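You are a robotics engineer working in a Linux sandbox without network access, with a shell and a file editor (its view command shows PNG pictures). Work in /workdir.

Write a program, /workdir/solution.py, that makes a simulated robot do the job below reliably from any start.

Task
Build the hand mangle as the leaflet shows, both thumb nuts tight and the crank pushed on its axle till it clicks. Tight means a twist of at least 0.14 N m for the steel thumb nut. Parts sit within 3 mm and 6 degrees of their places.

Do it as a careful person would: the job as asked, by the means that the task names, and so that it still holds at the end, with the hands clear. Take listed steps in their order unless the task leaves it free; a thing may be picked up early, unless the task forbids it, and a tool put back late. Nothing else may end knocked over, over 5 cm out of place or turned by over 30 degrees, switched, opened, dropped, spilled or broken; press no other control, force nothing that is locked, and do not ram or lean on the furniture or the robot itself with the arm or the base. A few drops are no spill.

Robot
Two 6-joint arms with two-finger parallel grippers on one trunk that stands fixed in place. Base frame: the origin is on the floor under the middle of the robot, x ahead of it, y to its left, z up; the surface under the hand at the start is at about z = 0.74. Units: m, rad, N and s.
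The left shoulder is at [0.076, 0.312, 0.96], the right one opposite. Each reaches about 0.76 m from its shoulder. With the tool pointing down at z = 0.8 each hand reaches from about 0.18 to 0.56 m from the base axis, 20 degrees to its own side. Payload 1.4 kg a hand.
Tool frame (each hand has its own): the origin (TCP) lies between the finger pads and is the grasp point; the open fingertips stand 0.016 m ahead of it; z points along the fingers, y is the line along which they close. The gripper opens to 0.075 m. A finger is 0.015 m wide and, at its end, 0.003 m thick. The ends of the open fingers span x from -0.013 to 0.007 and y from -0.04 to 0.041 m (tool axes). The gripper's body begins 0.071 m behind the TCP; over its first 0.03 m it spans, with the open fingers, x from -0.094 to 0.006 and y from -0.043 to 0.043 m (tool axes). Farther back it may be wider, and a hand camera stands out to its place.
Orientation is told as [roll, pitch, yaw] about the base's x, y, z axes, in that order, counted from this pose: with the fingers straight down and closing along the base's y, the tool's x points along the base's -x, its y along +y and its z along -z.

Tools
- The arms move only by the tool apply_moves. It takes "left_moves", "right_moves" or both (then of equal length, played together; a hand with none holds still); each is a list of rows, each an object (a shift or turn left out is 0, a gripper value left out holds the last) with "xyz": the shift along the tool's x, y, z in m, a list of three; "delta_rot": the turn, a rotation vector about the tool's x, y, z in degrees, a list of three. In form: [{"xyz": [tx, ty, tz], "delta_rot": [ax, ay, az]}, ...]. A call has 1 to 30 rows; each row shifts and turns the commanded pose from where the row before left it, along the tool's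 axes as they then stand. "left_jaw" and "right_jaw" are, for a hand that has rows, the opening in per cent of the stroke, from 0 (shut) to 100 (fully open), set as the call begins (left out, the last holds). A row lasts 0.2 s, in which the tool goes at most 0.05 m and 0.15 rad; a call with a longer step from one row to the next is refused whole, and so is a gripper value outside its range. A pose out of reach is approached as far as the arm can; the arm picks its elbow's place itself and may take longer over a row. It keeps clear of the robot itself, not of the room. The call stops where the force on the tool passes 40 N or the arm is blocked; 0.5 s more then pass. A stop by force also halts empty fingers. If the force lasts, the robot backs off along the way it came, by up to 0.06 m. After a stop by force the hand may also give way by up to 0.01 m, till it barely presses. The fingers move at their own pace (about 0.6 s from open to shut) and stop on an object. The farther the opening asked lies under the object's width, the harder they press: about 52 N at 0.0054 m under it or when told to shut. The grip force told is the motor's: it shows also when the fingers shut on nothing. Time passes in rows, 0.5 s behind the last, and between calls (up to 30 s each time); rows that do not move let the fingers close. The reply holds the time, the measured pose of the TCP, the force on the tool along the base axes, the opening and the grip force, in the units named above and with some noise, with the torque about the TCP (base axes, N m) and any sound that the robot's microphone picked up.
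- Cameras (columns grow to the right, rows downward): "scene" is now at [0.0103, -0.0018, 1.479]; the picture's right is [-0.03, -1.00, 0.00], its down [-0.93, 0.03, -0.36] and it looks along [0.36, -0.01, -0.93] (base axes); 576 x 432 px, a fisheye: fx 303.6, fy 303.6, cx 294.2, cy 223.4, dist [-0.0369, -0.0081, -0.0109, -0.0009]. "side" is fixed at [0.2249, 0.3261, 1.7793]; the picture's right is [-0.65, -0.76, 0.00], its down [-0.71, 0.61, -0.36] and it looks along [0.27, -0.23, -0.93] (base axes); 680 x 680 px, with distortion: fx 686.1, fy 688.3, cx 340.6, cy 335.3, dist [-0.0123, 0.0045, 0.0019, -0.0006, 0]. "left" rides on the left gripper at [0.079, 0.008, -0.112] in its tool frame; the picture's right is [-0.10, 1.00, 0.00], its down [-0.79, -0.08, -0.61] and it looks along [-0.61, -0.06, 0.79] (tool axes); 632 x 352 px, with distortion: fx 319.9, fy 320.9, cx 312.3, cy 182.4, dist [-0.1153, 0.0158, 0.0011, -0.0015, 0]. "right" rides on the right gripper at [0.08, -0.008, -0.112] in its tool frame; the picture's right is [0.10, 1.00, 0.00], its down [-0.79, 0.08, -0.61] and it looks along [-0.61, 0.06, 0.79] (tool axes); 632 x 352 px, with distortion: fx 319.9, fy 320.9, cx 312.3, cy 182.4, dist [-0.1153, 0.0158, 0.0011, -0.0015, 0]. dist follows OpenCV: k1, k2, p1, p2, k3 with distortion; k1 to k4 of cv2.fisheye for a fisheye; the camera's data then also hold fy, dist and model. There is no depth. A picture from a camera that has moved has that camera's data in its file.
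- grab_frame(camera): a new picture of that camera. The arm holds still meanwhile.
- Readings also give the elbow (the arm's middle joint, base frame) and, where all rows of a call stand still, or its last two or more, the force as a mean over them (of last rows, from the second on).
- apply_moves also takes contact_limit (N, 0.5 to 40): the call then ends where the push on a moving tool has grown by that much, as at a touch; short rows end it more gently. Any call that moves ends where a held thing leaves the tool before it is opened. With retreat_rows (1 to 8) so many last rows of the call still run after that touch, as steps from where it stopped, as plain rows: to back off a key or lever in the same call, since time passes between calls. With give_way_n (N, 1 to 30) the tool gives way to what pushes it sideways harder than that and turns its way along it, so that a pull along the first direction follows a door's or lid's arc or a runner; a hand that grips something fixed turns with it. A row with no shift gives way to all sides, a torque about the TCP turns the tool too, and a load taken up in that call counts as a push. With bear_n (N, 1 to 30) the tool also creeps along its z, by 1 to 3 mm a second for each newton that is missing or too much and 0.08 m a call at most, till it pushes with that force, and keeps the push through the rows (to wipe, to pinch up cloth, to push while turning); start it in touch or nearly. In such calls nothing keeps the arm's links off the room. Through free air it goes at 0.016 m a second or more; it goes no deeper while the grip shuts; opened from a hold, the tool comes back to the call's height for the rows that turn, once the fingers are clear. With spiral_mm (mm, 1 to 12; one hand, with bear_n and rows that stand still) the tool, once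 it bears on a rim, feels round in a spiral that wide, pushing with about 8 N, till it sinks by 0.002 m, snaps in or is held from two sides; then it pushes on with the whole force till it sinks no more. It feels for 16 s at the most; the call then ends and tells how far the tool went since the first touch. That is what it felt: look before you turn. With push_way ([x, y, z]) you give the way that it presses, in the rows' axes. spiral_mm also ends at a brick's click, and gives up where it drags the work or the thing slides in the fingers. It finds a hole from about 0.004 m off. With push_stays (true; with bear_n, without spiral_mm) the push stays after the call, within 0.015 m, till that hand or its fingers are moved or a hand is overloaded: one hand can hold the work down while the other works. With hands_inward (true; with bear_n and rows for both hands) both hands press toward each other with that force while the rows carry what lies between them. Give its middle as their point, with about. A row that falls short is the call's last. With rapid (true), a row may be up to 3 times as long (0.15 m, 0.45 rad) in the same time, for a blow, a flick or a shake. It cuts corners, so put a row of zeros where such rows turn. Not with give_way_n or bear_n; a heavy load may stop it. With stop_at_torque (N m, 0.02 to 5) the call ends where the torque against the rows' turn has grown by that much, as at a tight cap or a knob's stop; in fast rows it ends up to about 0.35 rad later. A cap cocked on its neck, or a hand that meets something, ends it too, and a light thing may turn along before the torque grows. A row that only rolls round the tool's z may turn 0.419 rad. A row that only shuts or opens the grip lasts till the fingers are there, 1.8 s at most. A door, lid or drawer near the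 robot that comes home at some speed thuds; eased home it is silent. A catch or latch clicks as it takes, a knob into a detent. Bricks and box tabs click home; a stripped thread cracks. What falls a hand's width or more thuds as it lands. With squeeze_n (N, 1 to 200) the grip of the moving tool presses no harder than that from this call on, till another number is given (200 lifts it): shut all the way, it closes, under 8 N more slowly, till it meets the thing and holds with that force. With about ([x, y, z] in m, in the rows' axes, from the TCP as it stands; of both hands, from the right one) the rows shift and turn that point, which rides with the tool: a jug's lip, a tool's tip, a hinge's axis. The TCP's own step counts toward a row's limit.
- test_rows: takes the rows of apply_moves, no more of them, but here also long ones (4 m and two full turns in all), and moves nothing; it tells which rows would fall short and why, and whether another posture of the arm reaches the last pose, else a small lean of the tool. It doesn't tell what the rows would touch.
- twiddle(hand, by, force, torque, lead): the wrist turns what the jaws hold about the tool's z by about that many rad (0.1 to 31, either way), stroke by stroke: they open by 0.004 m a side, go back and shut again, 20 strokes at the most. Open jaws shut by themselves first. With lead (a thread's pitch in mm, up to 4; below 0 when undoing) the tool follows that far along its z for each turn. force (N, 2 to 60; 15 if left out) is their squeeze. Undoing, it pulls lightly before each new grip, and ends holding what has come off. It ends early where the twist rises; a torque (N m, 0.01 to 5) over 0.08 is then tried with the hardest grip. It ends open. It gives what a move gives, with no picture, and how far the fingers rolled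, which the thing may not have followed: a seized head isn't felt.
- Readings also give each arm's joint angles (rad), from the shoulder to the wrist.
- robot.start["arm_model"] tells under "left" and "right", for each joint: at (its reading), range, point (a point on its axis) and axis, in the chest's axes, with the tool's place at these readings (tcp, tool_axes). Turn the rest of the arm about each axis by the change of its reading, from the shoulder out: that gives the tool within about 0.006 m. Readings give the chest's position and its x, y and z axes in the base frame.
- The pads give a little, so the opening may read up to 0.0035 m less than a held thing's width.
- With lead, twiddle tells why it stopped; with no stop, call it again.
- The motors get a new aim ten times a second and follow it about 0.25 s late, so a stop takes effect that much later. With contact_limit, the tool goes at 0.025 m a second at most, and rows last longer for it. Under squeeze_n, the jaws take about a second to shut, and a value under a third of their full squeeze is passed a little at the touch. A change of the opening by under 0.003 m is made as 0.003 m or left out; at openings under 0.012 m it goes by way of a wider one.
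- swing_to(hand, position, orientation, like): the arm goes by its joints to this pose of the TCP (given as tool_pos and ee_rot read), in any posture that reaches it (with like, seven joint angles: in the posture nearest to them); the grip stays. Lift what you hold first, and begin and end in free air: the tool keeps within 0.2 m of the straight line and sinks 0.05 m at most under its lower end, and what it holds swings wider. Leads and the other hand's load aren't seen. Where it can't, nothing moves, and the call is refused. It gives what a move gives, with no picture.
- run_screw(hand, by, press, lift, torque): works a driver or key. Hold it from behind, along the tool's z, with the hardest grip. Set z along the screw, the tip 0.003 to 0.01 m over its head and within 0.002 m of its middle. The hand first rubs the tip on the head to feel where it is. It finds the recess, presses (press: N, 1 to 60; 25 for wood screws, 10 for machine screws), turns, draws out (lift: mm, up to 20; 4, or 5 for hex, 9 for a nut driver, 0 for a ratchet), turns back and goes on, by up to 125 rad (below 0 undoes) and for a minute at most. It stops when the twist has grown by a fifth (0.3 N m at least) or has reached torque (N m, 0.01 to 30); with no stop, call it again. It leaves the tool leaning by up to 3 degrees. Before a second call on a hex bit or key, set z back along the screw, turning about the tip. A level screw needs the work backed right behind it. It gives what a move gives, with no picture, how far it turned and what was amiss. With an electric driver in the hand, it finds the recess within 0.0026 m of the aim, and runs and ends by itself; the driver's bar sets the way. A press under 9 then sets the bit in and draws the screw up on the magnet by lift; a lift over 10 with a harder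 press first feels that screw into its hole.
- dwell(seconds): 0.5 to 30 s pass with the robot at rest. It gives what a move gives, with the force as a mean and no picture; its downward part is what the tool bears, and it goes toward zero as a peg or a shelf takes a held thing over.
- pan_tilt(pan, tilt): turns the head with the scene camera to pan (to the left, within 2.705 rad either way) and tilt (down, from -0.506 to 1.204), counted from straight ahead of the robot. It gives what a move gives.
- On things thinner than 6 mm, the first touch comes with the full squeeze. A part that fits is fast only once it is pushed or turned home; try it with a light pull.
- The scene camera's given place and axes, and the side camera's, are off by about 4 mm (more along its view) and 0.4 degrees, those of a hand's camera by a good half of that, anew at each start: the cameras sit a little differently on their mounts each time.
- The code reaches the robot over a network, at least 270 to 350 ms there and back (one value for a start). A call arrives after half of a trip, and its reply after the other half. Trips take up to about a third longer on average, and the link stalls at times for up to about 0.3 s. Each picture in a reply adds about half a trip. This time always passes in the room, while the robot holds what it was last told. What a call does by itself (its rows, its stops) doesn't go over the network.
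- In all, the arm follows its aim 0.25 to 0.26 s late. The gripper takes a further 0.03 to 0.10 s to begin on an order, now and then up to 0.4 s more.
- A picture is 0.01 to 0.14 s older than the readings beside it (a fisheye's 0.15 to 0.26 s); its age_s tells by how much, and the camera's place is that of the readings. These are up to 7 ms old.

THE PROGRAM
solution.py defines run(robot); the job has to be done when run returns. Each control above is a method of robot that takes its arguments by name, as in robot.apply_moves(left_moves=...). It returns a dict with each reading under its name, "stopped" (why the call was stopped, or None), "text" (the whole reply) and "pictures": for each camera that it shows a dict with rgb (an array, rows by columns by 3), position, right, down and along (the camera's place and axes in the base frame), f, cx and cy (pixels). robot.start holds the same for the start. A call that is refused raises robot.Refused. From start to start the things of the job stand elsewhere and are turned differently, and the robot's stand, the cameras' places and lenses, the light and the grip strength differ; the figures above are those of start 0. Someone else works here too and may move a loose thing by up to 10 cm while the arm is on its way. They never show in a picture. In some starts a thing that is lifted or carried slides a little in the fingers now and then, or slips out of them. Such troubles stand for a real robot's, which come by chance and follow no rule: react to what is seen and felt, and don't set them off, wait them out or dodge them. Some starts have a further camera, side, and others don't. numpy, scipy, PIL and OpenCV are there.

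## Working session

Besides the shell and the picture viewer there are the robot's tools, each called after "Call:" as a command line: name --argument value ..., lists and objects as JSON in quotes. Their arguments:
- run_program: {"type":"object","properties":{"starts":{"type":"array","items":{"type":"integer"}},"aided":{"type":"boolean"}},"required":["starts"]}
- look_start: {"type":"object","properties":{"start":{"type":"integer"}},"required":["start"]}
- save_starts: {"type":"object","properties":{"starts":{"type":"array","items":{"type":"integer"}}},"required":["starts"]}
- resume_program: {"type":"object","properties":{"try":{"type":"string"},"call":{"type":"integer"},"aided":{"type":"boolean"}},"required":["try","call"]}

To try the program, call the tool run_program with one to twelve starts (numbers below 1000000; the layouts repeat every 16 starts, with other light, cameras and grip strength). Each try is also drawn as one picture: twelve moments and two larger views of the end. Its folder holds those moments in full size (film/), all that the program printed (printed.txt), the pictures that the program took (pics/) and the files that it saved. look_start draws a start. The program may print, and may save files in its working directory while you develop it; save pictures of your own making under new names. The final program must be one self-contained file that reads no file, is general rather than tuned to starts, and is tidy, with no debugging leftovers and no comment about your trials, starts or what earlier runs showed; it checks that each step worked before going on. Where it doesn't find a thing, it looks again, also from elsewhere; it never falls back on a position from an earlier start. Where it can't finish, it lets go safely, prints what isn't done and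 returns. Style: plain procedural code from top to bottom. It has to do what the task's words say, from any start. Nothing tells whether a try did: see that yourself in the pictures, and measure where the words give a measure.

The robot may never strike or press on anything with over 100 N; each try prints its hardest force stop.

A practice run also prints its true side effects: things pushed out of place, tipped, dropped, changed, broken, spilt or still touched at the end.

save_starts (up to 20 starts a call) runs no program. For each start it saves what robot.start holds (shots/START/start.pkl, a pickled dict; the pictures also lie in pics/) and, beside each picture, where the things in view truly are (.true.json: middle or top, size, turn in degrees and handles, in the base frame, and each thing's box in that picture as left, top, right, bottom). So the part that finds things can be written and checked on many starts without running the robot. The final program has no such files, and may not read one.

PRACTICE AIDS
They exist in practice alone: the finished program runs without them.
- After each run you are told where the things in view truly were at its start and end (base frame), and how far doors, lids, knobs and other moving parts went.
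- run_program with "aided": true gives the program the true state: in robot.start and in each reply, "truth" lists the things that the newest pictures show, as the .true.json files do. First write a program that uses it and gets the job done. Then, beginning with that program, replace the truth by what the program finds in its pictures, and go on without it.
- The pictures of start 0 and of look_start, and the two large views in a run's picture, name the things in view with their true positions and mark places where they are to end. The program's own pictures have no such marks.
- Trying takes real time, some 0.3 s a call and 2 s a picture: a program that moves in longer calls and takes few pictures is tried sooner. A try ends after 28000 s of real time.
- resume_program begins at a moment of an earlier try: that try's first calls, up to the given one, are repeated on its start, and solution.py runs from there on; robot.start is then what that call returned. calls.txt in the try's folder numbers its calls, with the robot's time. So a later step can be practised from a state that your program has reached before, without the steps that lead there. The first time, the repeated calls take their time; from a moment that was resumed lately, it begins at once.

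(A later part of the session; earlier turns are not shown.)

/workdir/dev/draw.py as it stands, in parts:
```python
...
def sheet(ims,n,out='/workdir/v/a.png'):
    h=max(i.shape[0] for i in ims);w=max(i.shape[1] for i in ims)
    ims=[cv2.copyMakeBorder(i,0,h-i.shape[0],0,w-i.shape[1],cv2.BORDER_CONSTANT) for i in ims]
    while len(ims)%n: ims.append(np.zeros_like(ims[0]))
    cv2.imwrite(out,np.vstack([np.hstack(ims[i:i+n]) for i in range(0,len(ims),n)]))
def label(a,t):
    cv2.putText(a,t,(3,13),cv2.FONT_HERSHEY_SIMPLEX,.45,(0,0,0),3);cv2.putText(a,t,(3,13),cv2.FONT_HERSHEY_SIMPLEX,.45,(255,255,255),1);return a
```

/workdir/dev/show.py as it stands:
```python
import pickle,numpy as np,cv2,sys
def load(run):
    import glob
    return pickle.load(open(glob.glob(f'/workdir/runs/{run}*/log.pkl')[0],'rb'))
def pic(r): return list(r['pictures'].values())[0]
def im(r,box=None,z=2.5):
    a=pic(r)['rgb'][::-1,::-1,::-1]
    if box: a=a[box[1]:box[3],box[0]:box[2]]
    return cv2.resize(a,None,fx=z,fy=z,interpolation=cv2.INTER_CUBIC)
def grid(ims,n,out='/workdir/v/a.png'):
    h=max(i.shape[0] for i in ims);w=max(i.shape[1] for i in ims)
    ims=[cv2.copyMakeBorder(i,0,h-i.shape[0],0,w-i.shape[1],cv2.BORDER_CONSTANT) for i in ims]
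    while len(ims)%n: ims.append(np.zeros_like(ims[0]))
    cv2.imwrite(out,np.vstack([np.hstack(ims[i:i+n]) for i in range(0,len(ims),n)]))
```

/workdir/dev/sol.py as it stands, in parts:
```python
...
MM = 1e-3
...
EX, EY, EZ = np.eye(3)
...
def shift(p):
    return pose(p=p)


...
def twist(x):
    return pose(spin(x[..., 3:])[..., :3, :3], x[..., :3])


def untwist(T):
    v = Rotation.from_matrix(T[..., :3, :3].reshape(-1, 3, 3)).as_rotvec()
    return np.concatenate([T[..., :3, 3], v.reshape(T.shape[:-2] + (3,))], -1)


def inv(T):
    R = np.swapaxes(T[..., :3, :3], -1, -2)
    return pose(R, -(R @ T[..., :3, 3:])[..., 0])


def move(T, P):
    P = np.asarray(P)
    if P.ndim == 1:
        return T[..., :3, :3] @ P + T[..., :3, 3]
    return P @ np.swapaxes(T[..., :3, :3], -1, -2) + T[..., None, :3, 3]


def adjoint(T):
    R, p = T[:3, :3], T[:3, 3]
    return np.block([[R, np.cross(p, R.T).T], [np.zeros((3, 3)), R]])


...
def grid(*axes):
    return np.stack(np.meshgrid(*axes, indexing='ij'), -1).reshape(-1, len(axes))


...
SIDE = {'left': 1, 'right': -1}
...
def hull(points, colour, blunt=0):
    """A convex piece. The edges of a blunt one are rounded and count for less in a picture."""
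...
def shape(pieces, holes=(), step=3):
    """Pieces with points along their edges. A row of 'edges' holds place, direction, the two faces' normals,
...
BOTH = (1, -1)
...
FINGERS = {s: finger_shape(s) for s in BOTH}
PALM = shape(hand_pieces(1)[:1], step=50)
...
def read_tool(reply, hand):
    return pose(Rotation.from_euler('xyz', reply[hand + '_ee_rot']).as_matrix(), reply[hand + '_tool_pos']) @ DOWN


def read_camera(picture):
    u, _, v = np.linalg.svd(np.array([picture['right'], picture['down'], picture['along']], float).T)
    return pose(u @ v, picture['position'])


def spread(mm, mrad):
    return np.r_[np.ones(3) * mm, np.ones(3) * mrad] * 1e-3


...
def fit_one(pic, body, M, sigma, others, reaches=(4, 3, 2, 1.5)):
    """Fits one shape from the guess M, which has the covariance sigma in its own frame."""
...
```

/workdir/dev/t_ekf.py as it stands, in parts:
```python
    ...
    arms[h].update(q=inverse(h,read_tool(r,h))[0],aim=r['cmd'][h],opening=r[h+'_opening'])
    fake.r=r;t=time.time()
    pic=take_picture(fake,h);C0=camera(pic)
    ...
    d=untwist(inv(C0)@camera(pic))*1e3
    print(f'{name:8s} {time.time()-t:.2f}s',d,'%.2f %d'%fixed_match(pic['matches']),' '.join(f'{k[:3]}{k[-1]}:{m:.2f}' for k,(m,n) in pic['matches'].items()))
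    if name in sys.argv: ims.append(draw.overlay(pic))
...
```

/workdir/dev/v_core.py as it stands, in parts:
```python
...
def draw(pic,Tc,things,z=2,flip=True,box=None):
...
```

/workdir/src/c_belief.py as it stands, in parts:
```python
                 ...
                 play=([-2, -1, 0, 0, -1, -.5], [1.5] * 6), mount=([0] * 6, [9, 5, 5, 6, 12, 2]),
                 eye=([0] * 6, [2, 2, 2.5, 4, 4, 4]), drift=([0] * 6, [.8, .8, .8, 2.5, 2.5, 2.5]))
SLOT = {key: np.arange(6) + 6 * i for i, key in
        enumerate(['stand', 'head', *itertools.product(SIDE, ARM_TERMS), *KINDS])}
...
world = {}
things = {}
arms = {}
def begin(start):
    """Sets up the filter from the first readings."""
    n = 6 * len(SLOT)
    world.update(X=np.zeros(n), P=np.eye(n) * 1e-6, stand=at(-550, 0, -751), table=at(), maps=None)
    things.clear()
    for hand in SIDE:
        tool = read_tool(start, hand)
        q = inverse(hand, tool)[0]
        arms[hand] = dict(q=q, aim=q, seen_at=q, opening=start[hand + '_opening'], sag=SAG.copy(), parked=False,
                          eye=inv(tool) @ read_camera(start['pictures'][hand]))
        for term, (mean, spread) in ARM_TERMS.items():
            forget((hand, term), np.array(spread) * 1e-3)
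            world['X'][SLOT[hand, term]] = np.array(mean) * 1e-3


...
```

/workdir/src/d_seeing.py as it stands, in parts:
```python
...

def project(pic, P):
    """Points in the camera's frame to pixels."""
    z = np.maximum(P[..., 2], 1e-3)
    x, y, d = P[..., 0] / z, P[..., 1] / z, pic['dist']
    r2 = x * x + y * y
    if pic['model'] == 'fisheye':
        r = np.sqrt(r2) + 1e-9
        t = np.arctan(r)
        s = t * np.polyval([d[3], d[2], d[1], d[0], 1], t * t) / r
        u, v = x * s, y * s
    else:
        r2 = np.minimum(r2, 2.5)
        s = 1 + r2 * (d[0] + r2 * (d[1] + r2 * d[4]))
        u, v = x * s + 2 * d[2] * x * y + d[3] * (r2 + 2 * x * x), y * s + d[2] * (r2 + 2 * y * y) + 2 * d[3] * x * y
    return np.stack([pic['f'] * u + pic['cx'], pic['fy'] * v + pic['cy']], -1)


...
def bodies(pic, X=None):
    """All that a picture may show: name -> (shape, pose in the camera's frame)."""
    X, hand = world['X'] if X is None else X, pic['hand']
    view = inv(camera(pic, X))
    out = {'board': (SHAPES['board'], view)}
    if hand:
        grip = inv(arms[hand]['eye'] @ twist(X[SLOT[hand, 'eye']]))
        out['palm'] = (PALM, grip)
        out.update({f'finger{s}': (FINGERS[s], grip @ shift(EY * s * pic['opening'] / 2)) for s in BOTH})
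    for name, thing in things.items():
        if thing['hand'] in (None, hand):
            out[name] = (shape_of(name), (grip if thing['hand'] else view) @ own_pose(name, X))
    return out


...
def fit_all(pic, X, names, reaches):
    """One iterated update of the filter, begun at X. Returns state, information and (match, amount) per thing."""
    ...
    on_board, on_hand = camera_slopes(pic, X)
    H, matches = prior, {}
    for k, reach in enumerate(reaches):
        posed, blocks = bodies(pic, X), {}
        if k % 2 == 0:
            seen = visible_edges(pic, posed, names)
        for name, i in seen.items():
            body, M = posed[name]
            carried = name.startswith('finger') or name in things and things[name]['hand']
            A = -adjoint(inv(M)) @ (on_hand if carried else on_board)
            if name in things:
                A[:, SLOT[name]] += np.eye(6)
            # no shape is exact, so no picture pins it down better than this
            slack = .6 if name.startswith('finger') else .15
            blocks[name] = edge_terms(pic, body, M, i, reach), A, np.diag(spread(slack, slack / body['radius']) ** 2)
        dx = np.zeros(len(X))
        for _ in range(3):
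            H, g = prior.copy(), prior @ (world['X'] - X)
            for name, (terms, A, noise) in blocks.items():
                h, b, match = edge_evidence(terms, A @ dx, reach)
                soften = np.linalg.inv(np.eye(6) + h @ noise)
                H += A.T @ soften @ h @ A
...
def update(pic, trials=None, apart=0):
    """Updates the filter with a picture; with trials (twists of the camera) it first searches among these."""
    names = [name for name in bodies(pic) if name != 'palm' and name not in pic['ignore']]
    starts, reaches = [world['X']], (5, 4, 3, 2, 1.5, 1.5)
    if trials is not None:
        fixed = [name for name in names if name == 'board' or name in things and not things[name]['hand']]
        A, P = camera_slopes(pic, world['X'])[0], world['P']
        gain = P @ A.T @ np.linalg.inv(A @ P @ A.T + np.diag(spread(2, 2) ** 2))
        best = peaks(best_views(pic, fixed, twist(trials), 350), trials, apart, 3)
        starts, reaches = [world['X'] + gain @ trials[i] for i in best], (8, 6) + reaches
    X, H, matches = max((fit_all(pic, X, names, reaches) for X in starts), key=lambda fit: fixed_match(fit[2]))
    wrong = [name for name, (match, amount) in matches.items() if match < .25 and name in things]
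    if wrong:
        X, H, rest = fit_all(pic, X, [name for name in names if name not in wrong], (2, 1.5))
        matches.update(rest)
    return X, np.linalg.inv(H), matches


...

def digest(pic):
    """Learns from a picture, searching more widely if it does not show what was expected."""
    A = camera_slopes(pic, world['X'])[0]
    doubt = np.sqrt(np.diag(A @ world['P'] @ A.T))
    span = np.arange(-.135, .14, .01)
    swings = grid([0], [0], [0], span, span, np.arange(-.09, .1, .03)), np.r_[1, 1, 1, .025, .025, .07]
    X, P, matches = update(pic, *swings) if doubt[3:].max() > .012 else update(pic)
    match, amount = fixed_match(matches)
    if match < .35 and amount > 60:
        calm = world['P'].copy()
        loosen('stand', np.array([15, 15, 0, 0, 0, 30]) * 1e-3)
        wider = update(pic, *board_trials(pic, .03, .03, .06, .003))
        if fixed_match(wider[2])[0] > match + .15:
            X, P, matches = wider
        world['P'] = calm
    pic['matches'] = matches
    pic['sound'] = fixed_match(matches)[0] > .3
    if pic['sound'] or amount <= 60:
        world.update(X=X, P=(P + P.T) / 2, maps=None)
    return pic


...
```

View /workdir/v/a.png

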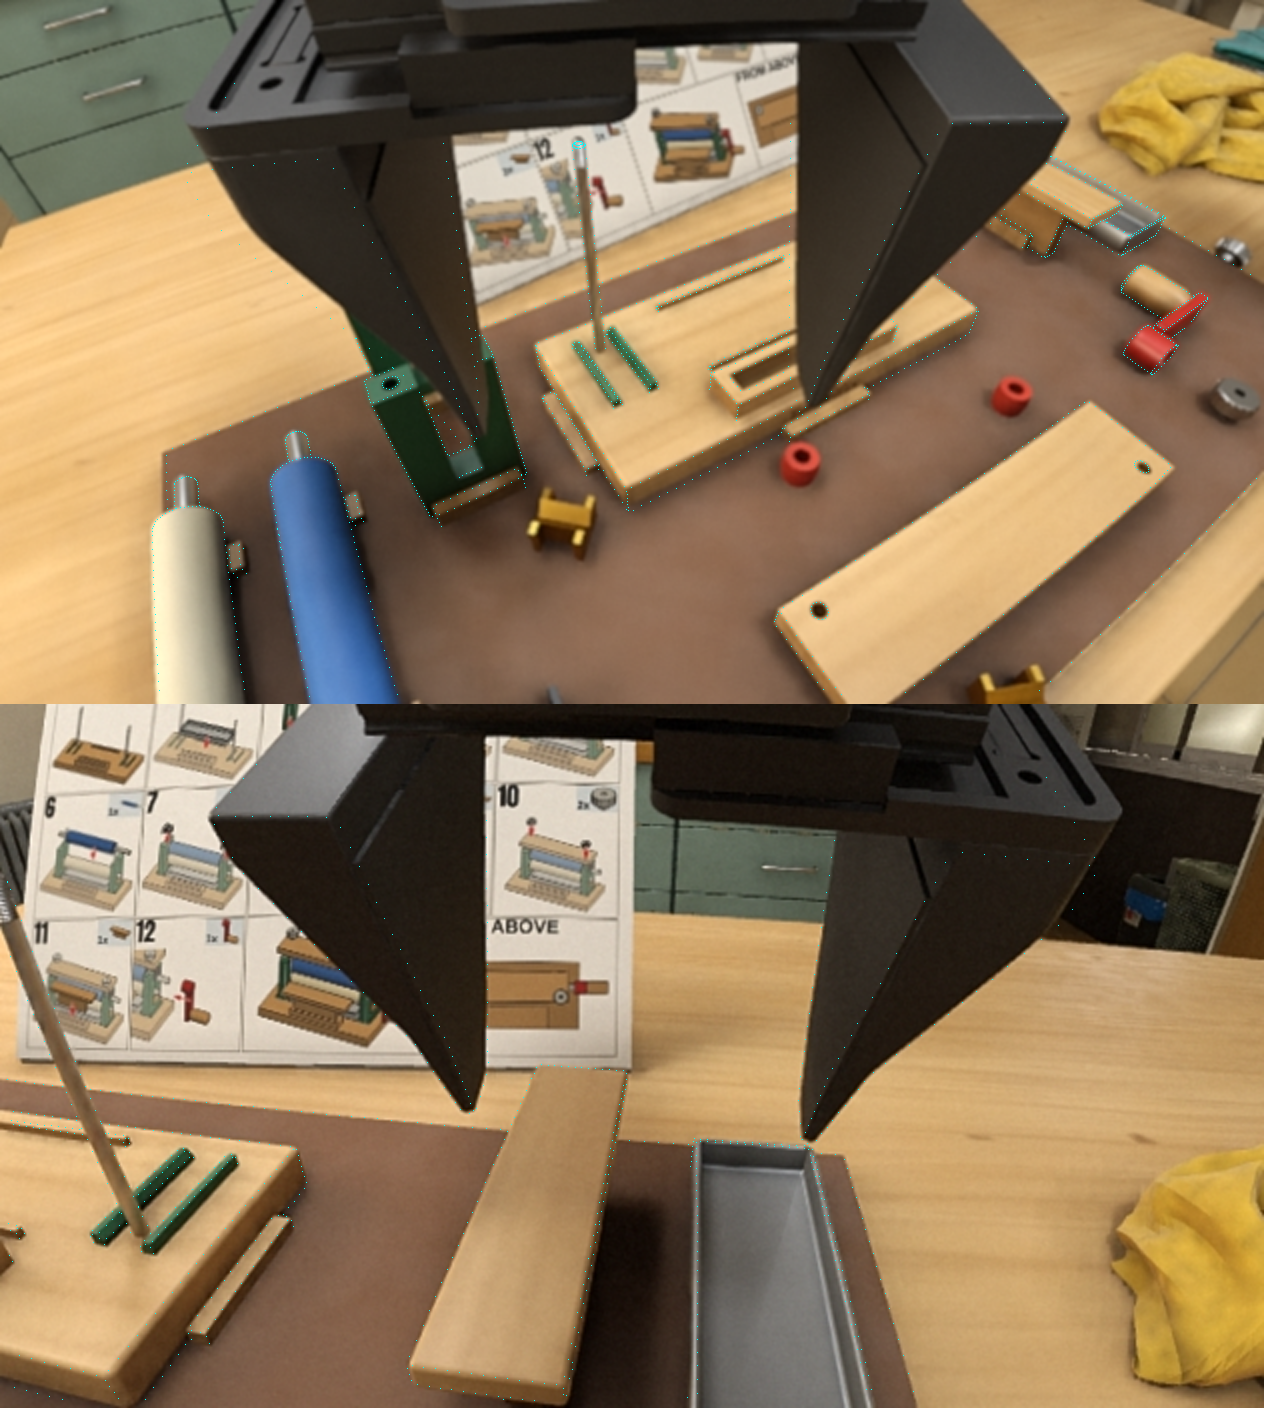

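```bash
cd /workdir; cat > dev/t_eye.py <<'EOF'
import sys,time;sys.path.insert(0,'/workdir/dev')
from sol import *
import pickle,draw
np.set_printoptions(precision=1,suppress=True,linewidth=160)
NOM={'left':np.array([79.7,8,-111.8,-495.7,-547.5,1601.5])*1e-3,'right':np.array([79.7,-7.7,-112.3,-533,-484,1415])*1e-3}
both=dict(pieces=[],edges=[])
rng=np.random.default_rng(0)
for h in SIDE:
  R=[];ims=[]
  for s in range(16):
    d=pickle.load(open(f'/workdir/shots/{s}/start.pkl','rb'))
    pic=dict(d['pictures'][h]);pic['image']=pic['rgb'].astype(np.float32)
    told=inv(read_tool(d,h))@read_camera(pic)
    o=d[h+'_opening']
    P=[]
    for e in BOTH:
        P+=[dict(hull((c['V']+EY*e*o/2)/MM,'black',c['blunt'])) for c in FINGERS[e]['pieces']]
    body=shape(P)
    N=twist(NOM[h]);best=[]
    for k in range(12):
        M0=shift(rng.normal(size=3)*.0015*(k>0))@inv(N)
        A=adjoint(N);sig=A@np.diag(spread(2,4)**2)@A.T
        M,m=fit_one(pic,body,M0,sig,{'palm':(PALM,M0)},(8,6,4,3,2,1.5))
        best.append((m,k,M))
    m,k,M=max(best,key=lambda b:b[0])
    e=untwist(inv(N)@inv(M))*1e3;t=untwist(inv(N)@told)*1e3
    tip=(move(M,[0,0,.01])-move(inv(N),[0,0,.01]))*1e3;tip2=(move(inv(told),[0,0,.01])-move(inv(N),[0,0,.01]))*1e3
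    print(h,s,'%.2f'%m,'fit',e,'told',t,'tip',tip,tip2,pic['f'],pic['cx'],pic['cy']);R.append(np.r_[e,t,tip,tip2])
  R=np.array(R);print(R.mean(0),R.std(0),sep='\n');print(np.round([np.corrcoef(R[:,i],R[:,i+6])[0,1] for i in range(6)],2).tolist(),np.round([np.corrcoef(R[:,12+i],R[:,15+i])[0,1] for i in range(3)],2).tolist())
EOF
OMP_NUM_THREADS=1 python3 dev/t_eye.py
```

```text
left 0 0.79 fit [ 1.6 -0.4 -0.5  0.4  0.4  1. ] told [-0.5  1.4  0.7  0.1  0.2 -1.6] tip [-1.7  0.4  0.5] [ 0.5 -1.4 -0.7] 319.9 312.3 182.4
left 1 0.76 fit [-1.  -1.2  1.7  0.4 -0.7 -2.2] told [ 0.9  0.1  0.   2.3 -3.   1.9] tip [ 1.1  1.3 -1.7] [-0.4  0.2 -0. ] 319.9 312.3 182.4
left 2 0.75 fit [ 1.1  2.  -0.6  0.2  1.2  2.2] told [ 0.  -1.4 -0.5  0.7 -0.7  2. ] tip [-1.3 -2.   0.6] [0.1 1.5 0.5] 319.9 312.3 182.4
left 3 0.68 fit [ 2.9  0.4  0.4 -1.   1.1  1.8] told [-0.7  1.1  1.  -1.3  2.3  0.6] tip [-3.1 -0.6 -0.4] [ 0.3 -1.3 -1. ] 319.9 312.3 182.4
left 4 0.69 fit [ 3.  -0.3  3.7  0.3  1.7  0.3] told [ 1.1 -0.5 -0.3 -1.2  0.7 -2.2] tip [-3.2  0.3 -3.7] [-1.2  0.3  0.3] 319.9 312.3 182.4
left 5 0.74 fit [ 0.4  1.2 -0.   0.   0.6  0.3] told [-1.  -0.8 -0.6 -0.5  0.9  0.4] tip [-0.5 -1.2  0. ] [0.9 0.8 0.6] 319.9 312.3 182.4
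left 6 0.71 fit [ 0.   0.3  0.5  0.4 -0.5  0.5] told [-0.  -0.8 -0.7  0.   0.8 -0.5] tip [ 0.1 -0.2 -0.5] [-0.1  0.8  0.7] 319.9 312.3 182.4
left 7 0.73 fit [ 1.  -0.5  2.7  0.1  0.4  0.9] told [-1.9  0.1  0.5  0.6  1.6  2.2] tip [-1.1  0.6 -2.7] [ 1.7  0.  -0.5] 319.9 312.3 182.4
left 8 0.73 fit [-0.9 -0.6 -0.6 -0.8  1.9  3.1] told [ 0.5 -0.5  0.  -1.1  1.7  0.3] tip [0.6 0.5 0.6] [-0.8  0.4 -0. ] 319.9 312.3 182.4
left 9 0.73 fit [ 1.4  1.   0.2 -0.8  1.7  4. ] told [-1.   0.3  0.3  1.2 -0.5 -0.9] tip [-1.7 -1.1 -0.2] [ 1.1 -0.2 -0.2] 319.9 312.3 182.4
left 10 0.77 fit [-0.3 -0.9  1.8  2.8 -0.8 -0.4] told [-0.9  1.1  0.9 -1.2  1.6  0. ] tip [ 0.5  1.3 -1.8] [ 0.6 -1.3 -0.9] 319.9 312.3 182.4
left 11 0.67 fit [ 1.2 -0.5 -1.1 -0.1  1.5  2.4] told [-1.4  0.7  0.4  1.8 -0.2  1.1] tip [-1.4  0.5  1.1] [ 1.4 -0.4 -0.3] 319.9 312.3 182.4
left 12 0.69 fit [-1.  -0.7  1.8  1.   0.2  3. ] told [ 1.3 -0.7 -0.1  1.3  0.4 -0.5] tip [ 1.   0.9 -1.8] [-1.3  0.9  0.1] 319.9 312.3 182.4
left 13 0.38 fit [ 2.6 -2.5 -0.8  0.9  0.2  0. ] told [-0.8  0.3  0.5 -0.6  0.2  1. ] tip [-2.6  2.7  0.8] [ 0.8 -0.4 -0.5] 319.9 312.3 182.4
left 14 0.67 fit [-0.6 -2.2 -0.  -0.2 -0.5 -0.2] told [-0.6  1.2  0.8 -0.1 -0.5 -0.5] tip [0.6 2.1 0. ] [ 0.6 -1.2 -0.8] 319.9 312.3 182.4
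left 15 0.75 fit [ 0.1 -1.  -0.7 -0.4  0.3 -1.1] told [ 0.   1.2  0.7 -0.2  1.   1.3] tip [-0.2  0.9  0.6] [-0.2 -1.2 -0.7] 319.9 312.3 182.4
[ 0.7 -0.4  0.5  0.2  0.5  1.  -0.3  0.2  0.2  0.1  0.4  0.3 -0.8  0.4 -0.5  0.2 -0.1 -0.2]
[1.3 1.1 1.4 0.9 0.9 1.6 0.9 0.9 0.5 1.1 1.2 1.2 1.4 1.2 1.4 0.8 0.9 0.5]
[-0.29, -0.5, -0.11, -0.05, 0.22, -0.2] [-0.23, -0.47, -0.11]
right 0 0.74 fit [-0.2 -0.9  2.4  0.4  0.5  1.1] told [-0.2  0.9  0.6 -0.6  0.5 -0.7] tip [ 0.1  0.9 -2.4] [ 0.1 -1.  -0.7] 319.9 312.3 182.4
right 1 0.64 fit [-1.7 -0.2 -1.8 -0.9  0.3  2.7] told [ 0.5 -0.4 -0.1  1.9 -2.5  1. ] tip [1.7 0.1 1.8] [-0.1  0.7  0.2] 319.9 312.3 182.4
right 2 0.51 fit [ 1.  -1.4 -3.5 -0.4  0.2 -1.7] told [ 0.2 -0.4 -0.4  1.7 -1.1  2. ] tip [-1.   1.4  3.5] [-0.1  0.7  0.4] 319.9 312.3 182.4
right 3 0.71 fit [ 4.6  0.1  0.7 -0.1  0.7  0.5] told [-0.1  1.   0.6 -2.1  1.5  0.3] tip [-4.7 -0.1 -0.7] [-0.2 -1.3 -0.6] 319.9 312.3 182.4
right 4 0.71 fit [-2.3  0.9  2.5 -0.8  0.4  0.6] told [ 0.9 -0.3 -0.3 -1.4 -0.8 -2.8] tip [ 2.2 -1.  -2.5] [-0.7  0.1  0.3] 319.9 312.3 182.4
right 5 0.72 fit [ 0.2  0.7  1.1 -0.1  0.6 -0. ] told [-1.   0.  -0.3  1.   2.   2. ] tip [-0.3 -0.7 -1.1] [0.7 0.1 0.3] 319.9 312.3 182.4
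right 6 0.69 fit [ 0.8 -1.6  1.7  1.5 -0.8 -0.8] told [-0.2 -0.5 -0.4  0.2 -0.  -0.4] tip [-0.6  1.8 -1.7] [0.2 0.5 0.4] 319.9 312.3 182.4
right 7 0.75 fit [ 1.5 -0.6 -1.   1.2  2.   1.5] told [-0.9  0.8  0.2  0.4  0.9  0.8] tip [-1.8  0.8  1. ] [ 0.7 -0.7 -0.2] 319.9 312.3 182.4
right 8 0.69 fit [-0.5 -1.8  1.   1.4  0.7  0.8] told [ 0.8 -0.5 -0.1 -0.8  0.8  1.1] tip [ 0.3  2.  -1. ] [-0.9  0.4  0.1] 319.9 312.3 182.4
right 9 0.64 fit [ 0.4 -2.6 -3.   0.6  1.   2.3] told [-0.7  0.5  0.3  1.9  0.5 -0.2] tip [-0.6  2.7  3. ] [ 0.6 -0.3 -0.2] 319.9 312.3 182.4
right 10 0.61 fit [-1.1 -2.3 -1.6  1.   0.4  1.9] told [-0.7  0.7  0.6 -1.   1.9  1.5] tip [1.  2.4 1.6] [ 0.4 -0.8 -0.6] 319.9 312.3 182.4
right 11 0.73 fit [-0.9 -0.7  0.3  1.4 -0.5  0.6] told [-1.   0.5  0.5  0.7 -0.3  1. ] tip [ 0.9  0.9 -0.3] [ 1.  -0.4 -0.5] 319.9 312.3 182.4
right 12 0.67 fit [-1.6 -1.2 -0.1  0.6 -0.5  0.8] told [ 0.6 -0.6 -0.4  0.5  0.7  1.5] tip [1.7 1.3 0.1] [-0.7  0.7  0.4] 319.9 312.3 182.4
right 13 0.74 fit [ 0.5  0.6 -1.1  1.3 -0.3 -1.1] told [-0.9  0.4  0.3 -0.3  1.1  0.6] tip [-0.5 -0.4  1.1] [ 0.7 -0.4 -0.3] 319.9 312.3 182.4
right 14 0.71 fit [-1.8  2.2 -2.5 -1.1  1.4  1.8] told [-0.4  1.2  0.8 -0.7 -1.  -0.8] tip [ 1.5 -2.4  2.4] [ 0.6 -1.3 -0.8] 319.9 312.3 182.4
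right 15 0.72 fit [-0.9  0.2 -0.2  1.   0.3  0.9] told [ 0.5  0.8  0.2 -0.6  0.4  1.4] tip [ 0.9 -0.1  0.3] [-0.6 -0.8 -0.2] 319.9 312.3 182.4
[-0.1 -0.5 -0.3  0.4  0.4  0.7 -0.2  0.2  0.1  0.1  0.3  0.5  0.1  0.6  0.3  0.1 -0.2 -0.1]
[1.6 1.3 1.8 0.9 0.7 1.2 0.6 0.6 0.4 1.2 1.2 1.2 1.7 1.3 1.8 0.6 0.7 0.4]
[-0.3, 0.3, -0.15, -0.06, 0.09, -0.14] [-0.21, 0.31, -0.13]
```

```bash
cd /workdir; python3 - <<'EOF'
s=open('src/d_seeing.py').read()
s=s.replace("""            carried = name.startswith('finger') or name in things and things[name]['hand']
""","""            carried = name in FINGER_NAMES or name in things and things[name]['hand']
""")
s=s.replace("slack = .6 if name.startswith('finger') else .15","slack = .3 if name in FINGER_NAMES else .15")
s=s.replace("""out.update({f'finger{s}': (FINGERS[s], grip @ shift(EY * s * pic['opening'] / 2)) for s in BOTH})""",
"""out.update({name: (FINGERS[s], grip @ shift(EY * s * pic['opening'] / 2)) for name, s in zip(FINGER_NAMES, BOTH)})""")
s=s.replace("""def project(pic, P):""","""FINGER_NAMES = ('finger_1', 'finger_2')


def project(pic, P):""")
s=s.replace("""    names = [name for name in bodies(pic) if name != 'palm' and name not in pic['ignore']]
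""","""    names = ['board'] + [name for name in bodies(pic) if name in things and name not in pic['ignore']]
""")
s=s.replace('''def digest(pic):
    """Learns from a picture, searching more widely if it does not show what was expected."""
''','''def find_fingers(pic):
    """Learns from the fingers' outline how a hand's camera sits on its mount."""
    starts = np.tile(world['X'], (27, 1))
    starts[:, SLOT[pic['hand'], 'eye'][:3]] += grid(*[(-.003, 0, .003)] * 3)
    fits = [fit_all(pic, X, FINGER_NAMES, (8, 5, 3, 2, 1.5)) for X in starts]
    shares = [sum(match for match, amount in fit[2].values()) / 2 for fit in fits]
    if max(shares) > .6:
        X, H, matches = fits[np.argmax(shares)]
        world.update(X=X, P=np.linalg.inv(H))
        arms[pic['hand']]['sighted'] = True


def digest(pic):
    """Learns from a picture, searching more widely if it does not show what was expected."""
    if pic['hand'] and not arms[pic['hand']]['sighted']:
        find_fingers(pic)
''')
open('src/d_seeing.py','w').write(s)
s=open('src/c_belief.py').read()
s=s.replace("parked=False,","parked=False, sighted=False,")
s=s.replace("eye=([0] * 6, [2, 2, 2.5, 4, 4, 4])","eye=([0] * 6, [2.2, 2.2, 2.2, 4, 4, 4])")
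open('src/c_belief.py','w').write(s)
EOF
./mk; sed -i "s/    fake.r=r;t=time.time()/    fake.r=r;t=time.time();told=untwist(inv(arms[h]['eye'])@inv(read_tool(r,h))@read_camera(r['pictures'][h]))*1e3/; s/s',d,'%.2f %d'/s',told[:3],d,'%.2f %d'/" dev/t_ekf.py; OMP_NUM_THREADS=1 python3 dev/t_ekf.py l_b1 l_b2 | cut -c1-190
```

```text
776 solution.py
l_b1     1.45s [ 0.4 -0.8  0.6] [ -4.6  -0.6  -7.1 -52.7  35.    5.3] 0.56 1152 boad:0.44 base:0.40 fra1:0.79 fra2:0.86 uppr:0.65 aprn:0.31 pann:0.63 crak:0.30
l_b2     0.10s [ 1.1 -1.1  0.4] [-0.3 -2.6  0.3 -5.  -0.   5. ] 0.42 843 boad:0.26 base:0.42 fra2:0.90 barr:0.50 aprn:0.32 pann:0.59 crak:0.29
l_b3     0.14s [-0.2 -0.5  0.3] [ 1.9 -0.2 -0.7 -2.5 -2.4  4.4] 0.53 1072 boad:0.67 base:0.28 fra1:0.75 fra2:0.80 lowr:0.54 uppr:0.79 aprn:0.19
l_b4     0.11s [ 0.4 -0.8  0.2] [ 1.4 -0.1 -1.9 -1.3 -3.1  2. ] 0.52 1182 boad:0.85 base:0.30 fra1:0.64 fra2:0.66 uppr:0.72 aprn:0.41 pann:0.56 crak:0.44
l_b5     0.11s [ 1.  -0.6  0.3] [-0.1  1.   2.2  3.4 -3.7 -1.5] 0.52 786 boad:0.52 base:0.46 fra2:0.82 barr:0.00 aprn:0.35 pann:0.50 crak:0.09
l_b6     0.11s [ 0.8 -1.5  0.9] [ 0.2 -0.2 -1.3 -2.2  1.9 -2. ] 0.45 743 boad:0.56 base:0.42 fra2:0.66 aprn:0.39 pann:0.48 crak:0.17
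l_b7     0.11s [ 0.4 -0.2  0.5] [ 0.1 -0.1 -0.6 -3.  -2.1  6.5] 0.65 1108 boad:0.83 base:0.40 fra1:0.92 fra2:0.69 barr:0.48 lowr:0.82 uppr:0.64 aprn:0.69 pann:0.65 crak:0.65
l_b8     0.10s [ 1.3 -0.9  0. ] [-0.6 -0.2 -1.3  4.5  1.5  0.4] 0.60 1101 boad:0.79 base:0.28 fra1:0.76 fra2:0.79 barr:0.77 aprn:0.25 pann:0.66 crak:0.49
l_stud   0.05s [ 0.3 -1.8  0.6] [-0.1 -0.3 -0.2  0.2  0.2 -0.1] 0.21 28 base:0.34 aprn:0.02
l_stud2  0.03s [ 0.1 -1.4  0.6] [-0.2 -0.1  0.   0.  -0.1 -0.1] 0.32 26 base:0.44
l_ub1    0.15s [ 0.6 -1.2  0.6] [ 0.5 -0.2 -2.9 -2.6 -5.9 -3.8] 0.63 1085 boad:0.58 base:0.52 fra1:0.81 fra2:0.80 barr:0.86 lowr:0.86 uppr:0.58 aprn:0.43 pann:0.72 crak:0.24
l_ub2    0.09s [ 1.8 -1.1 -0.4] [-1.1 -0.6 -0.7 -2.1 -1.7 -2.6] 0.57 582 boad:0.55 base:0.48 barr:0.87 aprn:0.28 pann:0.66 crak:0.37
l_ub3    0.10s [-0.2 -0.4  0.7] [ 1.2  0.6  0.2 -2.8 -2.9 -0.2] 0.64 985 boad:0.71 base:0.29 fra1:0.81 fra2:0.63 barr:0.93 lowr:0.81 uppr:0.70
l_ub4    0.12s [ 0.9 -1.1  0.3] [-0.1 -0.2 -0.2 -3.3 -2.9 -4.9] 0.65 984 boad:0.61 base:0.49 fra1:0.89 fra2:0.94 barr:0.85 uppr:0.75 aprn:0.33 pann:0.58 crak:0.36
l_lb1    0.11s [ 0.3 -1.3  0.6] [ 1.3 -1.1 -1.5 -0.4 -2.5  2.2] 0.60 1096 boad:0.54 base:0.50 fra1:0.75 fra2:0.82 barr:0.73 aprn:0.36 pann:0.73 crak:0.35
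l_lb2    0.08s [ 1.1 -1.   0.2] [-1.2 -0.4 -0.5  1.8 -3.1  1.4] 0.59 654 boad:0.64 base:0.44 barr:0.78 aprn:0.56 pann:0.68 crak:0.47
l_lb3    0.06s [ 1.5 -1.3 -0.9] [-0.7  0.5  0.   2.  -4.5 -0.9] 0.55 342 boad:0.61 base:0.31 barr:0.63 aprn:0.42 pann:0.65 crak:0.49
l_bu1    0.08s [ 0.9 -1.2  0.3] [-0.9  0.1 -0.6  0.2 -0.9  0.4] 0.42 707 boad:0.61 base:0.35 barr:1.00 aprn:0.37 pann:0.58 crak:0.30
l_ro1    0.11s [ 1.  -1.   0.4] [ 1.1 -0.1  0.4 -1.9 -1.7  0.7] 0.62 957 boad:0.65 base:0.49 fra1:0.87 fra2:0.89 barr:0.75 lowr:0.84 uppr:0.48 aprn:0.71
l_ro2    0.08s [-0.4 -1.1  0.2] [-0.  -0.1 -0.1 -1.  -2.7 -2.7] 0.59 821 boad:0.59 base:0.40 fra1:0.78 fra2:0.45 lowr:0.61 uppr:0.59
l_ro3    0.11s [ 1.  -0.9  0.3] [ 0.5  1.2  1.1 -0.2  0.8  3.3] 0.63 1076 boad:0.64 base:0.34 fra1:0.79 fra2:0.88 barr:0.87 lowr:0.65 uppr:0.60
l_home   0.08s [ 0.1 -0.5  0.2] [ 0.5  0.9  0.4 -2.7 -1.1  3.1] 0.59 606 boad:0.65 base:0.31 fra1:0.85 fra2:0.91 lowr:0.45 uppr:0.44
r_b1     1.39s [-0.6 -0.4 -0.1] [ -6.3   1.6   6.2  23.4  40.1 -67.5] 0.61 946 boad:0.87 base:0.40 fra1:0.64 fra2:0.72 barr:0.52 lowr:0.52 uppr:0.85 aprn:0.83
r_b2     0.10s [-0.8  0.   0. ] [-1.4 -0.  -0.  -2.6  3.1  2.1] 0.62 1016 boad:0.74 base:0.39 fra1:0.76 fra2:0.73 barr:0.93 lowr:0.73 uppr:0.68
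r_b3     0.11s [0.6 0.  0.6] [-0.3 -0.1 -0.3  2.3 -2.7  0.2] 0.62 1213 boad:0.88 base:0.38 fra1:0.67 fra2:0.88 aprn:0.72 pann:0.55 crak:0.68
r_b4     0.11s [-0.2  0.1  0.4] [-0.6 -0.5 -0.1 -3.5 -0.8  0.6] 0.62 1075 boad:0.85 base:0.36 fra1:0.78 fra2:0.79 barr:0.93 lowr:0.29 uppr:0.84 aprn:0.70
r_b5     0.08s [-1.  -0.2  0.3] [ 0.4  0.2  1.5  0.5  4.  -0.9] 0.55 465 boad:0.91 base:0.37 fra2:0.58 barr:0.74 aprn:0.62
r_b6     0.10s [-0.5 -0.4  0.6] [-0.4  0.4 -0.   0.6  1.5 -3.4] 0.60 861 boad:0.87 base:0.38 fra1:0.78 fra2:0.66 barr:0.78 lowr:0.79 uppr:0.65
r_b7     0.12s [-0.1  0.   0.2] [ 1.  -0.7 -0.7 -0.   0.6  0.7] 0.64 1187 boad:0.88 base:0.39 fra1:0.71 barr:0.41 lowr:0.85 uppr:0.88 aprn:0.54 pann:0.60 crak:0.75
r_b8     0.10s [-1.  -0.7 -0.1] [ 0.3  0.2  0.   1.2 -2.  -0.7] 0.56 545 boad:0.88 base:0.34 fra1:0.48 barr:0.66 aprn:0.20 crak:0.58
r_ap1    0.06s [ 0.3 -0.2  0.3] [ 0.4  0.3 -0.5  1.3  2.5  1.8] 0.52 423 boad:0.91 base:0.39 aprn:0.28 pann:0.46
r_ap2    0.05s [ 0.8 -0.5 -0.2] [-1.3  0.4 -0.4  0.8 -1.1 -0.2] 0.66 321 boad:0.75 aprn:0.65 pann:0.67
r_ap3    0.11s [-0.4 -0.4  0.2] [ 0.7  0.3  0.7 -1.4 -0.7  0.9] 0.61 831 boad:0.70 base:0.36 barr:0.61 lowr:0.86 uppr:0.63 aprn:0.35 pann:0.80 crak:0.66
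r_cr1    0.09s [ 0.3 -0.3  0.6] [ 0.9 -0.7  0.1  0.3  2.2 -1. ] 0.61 772 boad:0.80 base:0.57 fra2:0.89 barr:0.46 aprn:0.66 pann:0.55 crak:0.63
r_cr2    0.06s [ 1.  -0.8  0.2] [-0.5  0.2  0.6 -0.6  1.  -0.7] 0.68 458 boad:0.82 aprn:0.68 pann:0.63 crak:0.69
r_cr3    0.15s [-1.3 -0.6 -0.3] [ 0.3  0.4 -0.2  0.3 -0.2 -0. ] 0.61 764 boad:0.82 base:0.36 fra1:0.77 fra2:0.97 barr:0.55 lowr:0.89 uppr:0.67 aprn:0.20 crak:0.67
r_cr4    0.09s [-0.1 -0.3  0.1] [-0.5  0.1  0.2 -1.2 -1.1  0.3] 0.52 794 boad:0.82 base:0.28 fra2:0.68 barr:0.51 aprn:0.42 pann:0.45 crak:0.77
r_nu1    0.12s [-0.2 -0.6  0.5] [-0.6 -0.8  1.2 -0.1 -2.6  1.7] 0.67 1068 boad:0.73 base:0.44 fra1:0.86 fra2:0.89 barr:0.75 lowr:0.84 uppr:0.76 aprn:0.84 pann:0.61 crak:0.56
r_nu2    0.06s [ 0.5 -0.7  0.6] [-0.7 -0.1 -0.7  0.8 -0.4 -1. ] 0.59 342 boad:0.80 aprn:0.64 pann:0.48 crak:0.55
r_nu3    0.04s [ 0.9 -0.6 -0.4] [-0.5  0.3  0.5 -0.7 -0.3  0.2] 0.57 113 boad:0.96 pann:0.47
r_bar    0.16s [-0.3 -0.4  0.6] [-1.6  0.1  0.2  0.9  2.6  1.2] 0.67 987 boad:0.66 base:0.49 fra1:0.84 fra2:0.80 barr:0.86 lowr:0.83 uppr:0.71 aprn:0.54 crak:0.15
r_home   0.07s [0.3 0.2 0. ] [ 0.4 -0.2 -0.  -0.3 -2.1  3. ] 0.73 393 boad:0.80 base:0.46 aprn:0.82 pann:0.57 crak:0.74
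stand [-4.9  4.1  1.4  0.  -0.   1.1] [5.  4.6 2.3 0.  0.  7.3]
head [0. 0. 0. 0. 0. 0.] [1. 1. 1. 1. 1. 1.]
('left', 'zero') [ -0.5  -1.5  17.6 -59.7  21.    8.5] [7.4 5.8 4.1 3.  1.5 3.3]
('left', 'flex') [ -0.  -22.9   6.7 -36.3 -90.9  -1.1] [ 1.   7.7 11.8 16.4 37.6 40. ]
('left', 'play') [-2.2 -0.5 -0.1  0.1 -1.9  0.6] [0.5 0.5 0.6 1.5 0.7 0.6]
('left', 'mount') [-11.3  -3.2   3.5   2.  -14.6   0. ] [5.4 3.3 2.4 1.3 2.1 2. ]
('left', 'eye') [ 2.  -1.9 -0.7 -2.4  0.4  1.2] [0.4 0.3 0.4 1.3 2.3 2.5]
('left', 'drift') [-0.8  0.1 -0.3 -0.2 -1.9  2.6] [0.5 0.5 0.5 1.8 1.9 1.4]
('right', 'zero') [ -1.    2.9   5.1  24.1   2.3 -74.9] [7.4 6.4 4.8 3.2 1.5 3.4]
('right', 'flex') [   0.   -17.6   -3.2  -40.1 -100.1    0.9] [ 1.   8.2 12.5 15.8 37.3 40. ]
('right', 'play') [-2.4 -1.4  0.3 -0.  -1.8 -0.5] [0.4 0.4 1.  1.4 0.6 0.6]
('right', 'mount') [ 5.5  4.7  0.4 -0.9 -9.3 -0. ] [5.5 3.3 2.5 1.4 2.2 2. ]
('right', 'eye') [-0.3 -1.9  1.6 -1.5  1.2  0.7] [0.4 0.3 0.3 1.3 2.3 2.6]
('right', 'drift') [-0.  -0.   0.1 -0.1  0.   2.9] [0.6 0.6 0.6 1.9 1.8 1.4]
base [-2.6  0.1  0.1 -0.  -0.1  1.3]
frame_1 [ -19.6  194.9   -0.    -0.4   -0.3 1576.1]
frame_2 [  55.4  195.3   -0.    -0.2   -0.1 1576.2]
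bar [-189.2  -10.5    8.2   -0.2    0.7    4. ]
lower_roller [  -64.9   341.3    17.3    -4.2     1.4 -1567. ]
upper_roller [  -65.6   277.1    16.9    -0.5    -0.2 -1569.9]
apron [  -0.9 -254.8   -0.    -2.4    0.9 1570.7]
pan [  -0.9 -335.7   -0.     1.4    0.4 1574.8]
crank [ -167.4  -210.     12.  -1204.3  1216.8  1208.2]
[594.9  70.8 749.6  -0.    0.   -1.1]
```

```bash
cd /workdir; cat > dev/t_told.py <<'EOF'
import sys;sys.path.insert(0,'/workdir/dev')
from sol import *
import show
np.set_printoptions(precision=2,suppress=True,linewidth=160)
L=show.load('004')
for h in SIDE:
    A=[];b=[]
    for name,r in L:
        if h in r['pictures']:
            T=read_tool(r,h);C=read_camera(r['pictures'][h])
            A.append(np.c_[T[:3,:3],np.eye(3)]);b.append(C[:3,3]-T[:3,3])
    A=np.vstack(A);b=np.concatenate(b);x=np.linalg.lstsq(A,b,rcond=None)[0]
    print(h,x*1e3,((b-A@x).reshape(-1,3)*1e3).std(0));print(((b-A@x).reshape(-1,3)*1e3)[:14].T)
print({k:v for k,v in L[1][1]['pictures']['left'].items() if k!='rgb'});print(L[1][1]['text'])
EOF
python3 dev/t_told.py
```

```text
left [  79.53    7.78 -111.98    1.2    -0.42   -0.21] [0.16 0.18 0.17]
[[ 0.09  0.11 -0.03  0.03 -0.28  0.18  0.4   0.12 -0.09 -0.01 -0.    0.05  0.29  0.21]
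 [-0.02  0.06 -0.06  0.09  0.14  0.22  0.03 -0.25 -0.1  -0.27  0.    0.02  0.26 -0.39]
 [ 0.32 -0.02 -0.23  0.31  0.02  0.23 -0.4  -0.08 -0.09 -0.19 -0.24 -0.11  0.16  0.1 ]]
right [  79.54   -7.83 -111.97    0.95    0.21    0.38] [0.19 0.17 0.17]
[[-0.01 -0.27  0.06  0.25  0.25  0.36  0.14  0.06  0.12 -0.06 -0.2  -0.23  0.02  0.1 ]
 [-0.12 -0.59  0.09  0.37 -0.17 -0.09 -0.    0.07 -0.08  0.13  0.11  0.07  0.07  0.02]
 [-0.03  0.04  0.37  0.14  0.12  0.27  0.08 -0.02 -0.29  0.09  0.02  0.01  0.19 -0.36]]
{'position': array([0.38, 0.17, 0.96]), 'right': array([ 0.35,  0.94, -0.01]), 'down': array([ 0.4 , -0.14,  0.91]), 'along': array([ 0.85, -0.32, -0.43]), 'f': 319.9, 'cx': 312.3, 'cy': 182.4, 'fy': 320.9, 'dist': array([-0.12,  0.02,  0.  , -0.  ,  0.  ]), 'model': 'radial', 'age_s': 0.037}
time: 7.5
left_tool_pos: [0.4919, 0.1304, 0.8961]
left_ee_rot: [-0.059, -0.47, -0.245]
left_contact_force: [0.7, 0.5, 0.7]
left_mean force: [-0.01, -0.07, 0.95]
left_torque: [0.01, 0.04, -0.04]
left_opening: 0.075
left_gripper_force: 0.1
left_joint angles: [0.363, 0.51, 0.0, 1.545, 0.614, 1.566, 0.106]
left_elbow: [0.199, 0.2472, 1.1911]
right_tool_pos: [0.3001, -0.351, 1.0018]
right_ee_rot: [-0.005, -0.192, -0.011]
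right_contact_force: [0.6, -0.4, 1.0]
right_mean force: [0.69, -0.19, 1.17]
right_torque: [-0.02, 0.04, -0.07]
right_opening: 0.075
right_gripper_force: 0.0
right_joint angles: [-0.197, -0.108, 0.0, 1.827, 1.234, 1.541, -0.185]
right_elbow: [0.0519, -0.2982, 1.2221]
left joints allow a turn about the tool's z of: [2.269, -1.92]
chest position: [-0.0001, 0.0002, 0.9599]
chest axes: [[1.0, 0.0, 0.0], [0.0, 1.0, 0.0], [0.0, 0.0, 1.0]]
head pan, tilt: [-0.031, 1.201]
```

```bash
cd /workdir; df -h . | tail -1; du -sh runs/*; ls runs/004_start0/pics | head -8; python3 -c "
import sys;sys.path.insert(0,'dev')
import show,cv2,numpy as np
L=show.load('004');a=cv2.imread('runs/004_start0/pics/004_left.png')
print(None if a is None else (a[...,::-1].astype(int)-L[1][1]['pictures']['left']['rgb']).std())
print(L[1][1].keys());print(L[1][1]['truth'][:2])
"; cat shots/0/pics/*side.true.json | head -c 900
```

```text
/dev/vda        252G  1.7G   80G   2% /
29M	runs/002_start0
9.1M	runs/003_start0
62M	runs/004_start0
5.6M	runs/005_start0
5.8M	runs/005_start3
5.8M	runs/005_start5
6.3M	runs/006_start0
6.5M	runs/006_start3
6.4M	runs/006_start5
000_left.json
000_left.png
000_right.json
000_right.png
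000_scene.json
000_scene.png
000_side.json
000_side.png
None
dict_keys(['stopped', 'text', 'time', 'left_tool_pos', 'left_ee_rot', 'left_contact_force', 'left_mean force', 'left_torque', 'left_opening', 'left_gripper_force', 'left_joint angles', 'left_elbow', 'right_tool_pos', 'right_ee_rot', 'right_contact_force', 'right_mean force', 'right_torque', 'right_opening', 'right_gripper_force', 'right_joint angles', 'right_elbow', "left joints allow a turn about the tool's z of", 'chest position', 'chest axes', 'head pan, tilt', 'truth', 'pictures', 'cmd'])
[{'name': 'drip pan', 'centre': [0.595, -0.265, 0.76], 'size': [0.162, 0.056, 0.018], 'yaw': 0.0, 'tilt': 0, 'foot_top_z': [0.751, 0.769]}, {'name': 'side frame', 'centre': [0.65, 0.265, 0.798], 'size': [0.016, 0.056, 0.094], 'yaw': 0.0, 'tilt': 0, 'foot_top_z': [0.751, 0.845]}]
{"time_s": 0.0, "things": [{"name": "drip pan", "centre": [0.595, -0.265, 0.76], "size": [0.162, 0.056, 0.018], "yaw": 0.0, "tilt": 0, "foot_top_z": [0.751, 0.769], "box": [417, 144, 506, 226]}, {"name": "side frame", "centre": [0.65, 0.265, 0.798], "size": [0.016, 0.056, 0.094], "yaw": 0.0, "tilt": 0, "foot_top_z": [0.751, 0.845], "box": [164, 316, 213, 367]}, {"name": "lower bearing", "centre": [0.524, 0.233, 0.76], "size": [0.026, 0.026, 0.019], "yaw": 48.0, "tilt": 0, "foot_top_z": [0.751, 0.77], "box": [250, 385, 270, 406]}, {"name": "upper bearing", "centre": [0.369, 0.231, 0.765], "size": [0.026, 0.026, 0.028], "yaw": -175.0, "tilt": 0, "foot_top_z": [0.751, 0.779], "box": [314, 459, 339, 486]}, {"name": "rubber buffer", "centre": [0.493, 0.109, 0.759], "size": [0.02, 0.02, 0.016], "yaw": -171.0, "tilt": 0, "foot_top_z": [0.751, 0.767], "box": [328, 353, 341, 368]}, {"name": "side[ WARN:0@0.034] global loadsave.cpp:275 findDecoder imread_('runs/004_start0/pics/004_left.png'):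 can't open/read file: check file path/integrity
```

```bash
cd /workdir; python3 -c "
import sys;sys.path.insert(0,'dev')
import cv2,pickle,draw
ims=[]
for s in range(16):
    d=pickle.load(open(f'shots/{s}/start.pkl','rb'))
    ims.append(draw.label(cv2.resize(d['pictures']['side']['rgb'][...,::-1],(380,380),interpolation=cv2.INTER_AREA),str(s)))
draw.sheet(ims,4)
"
```

```text
(no output)
```

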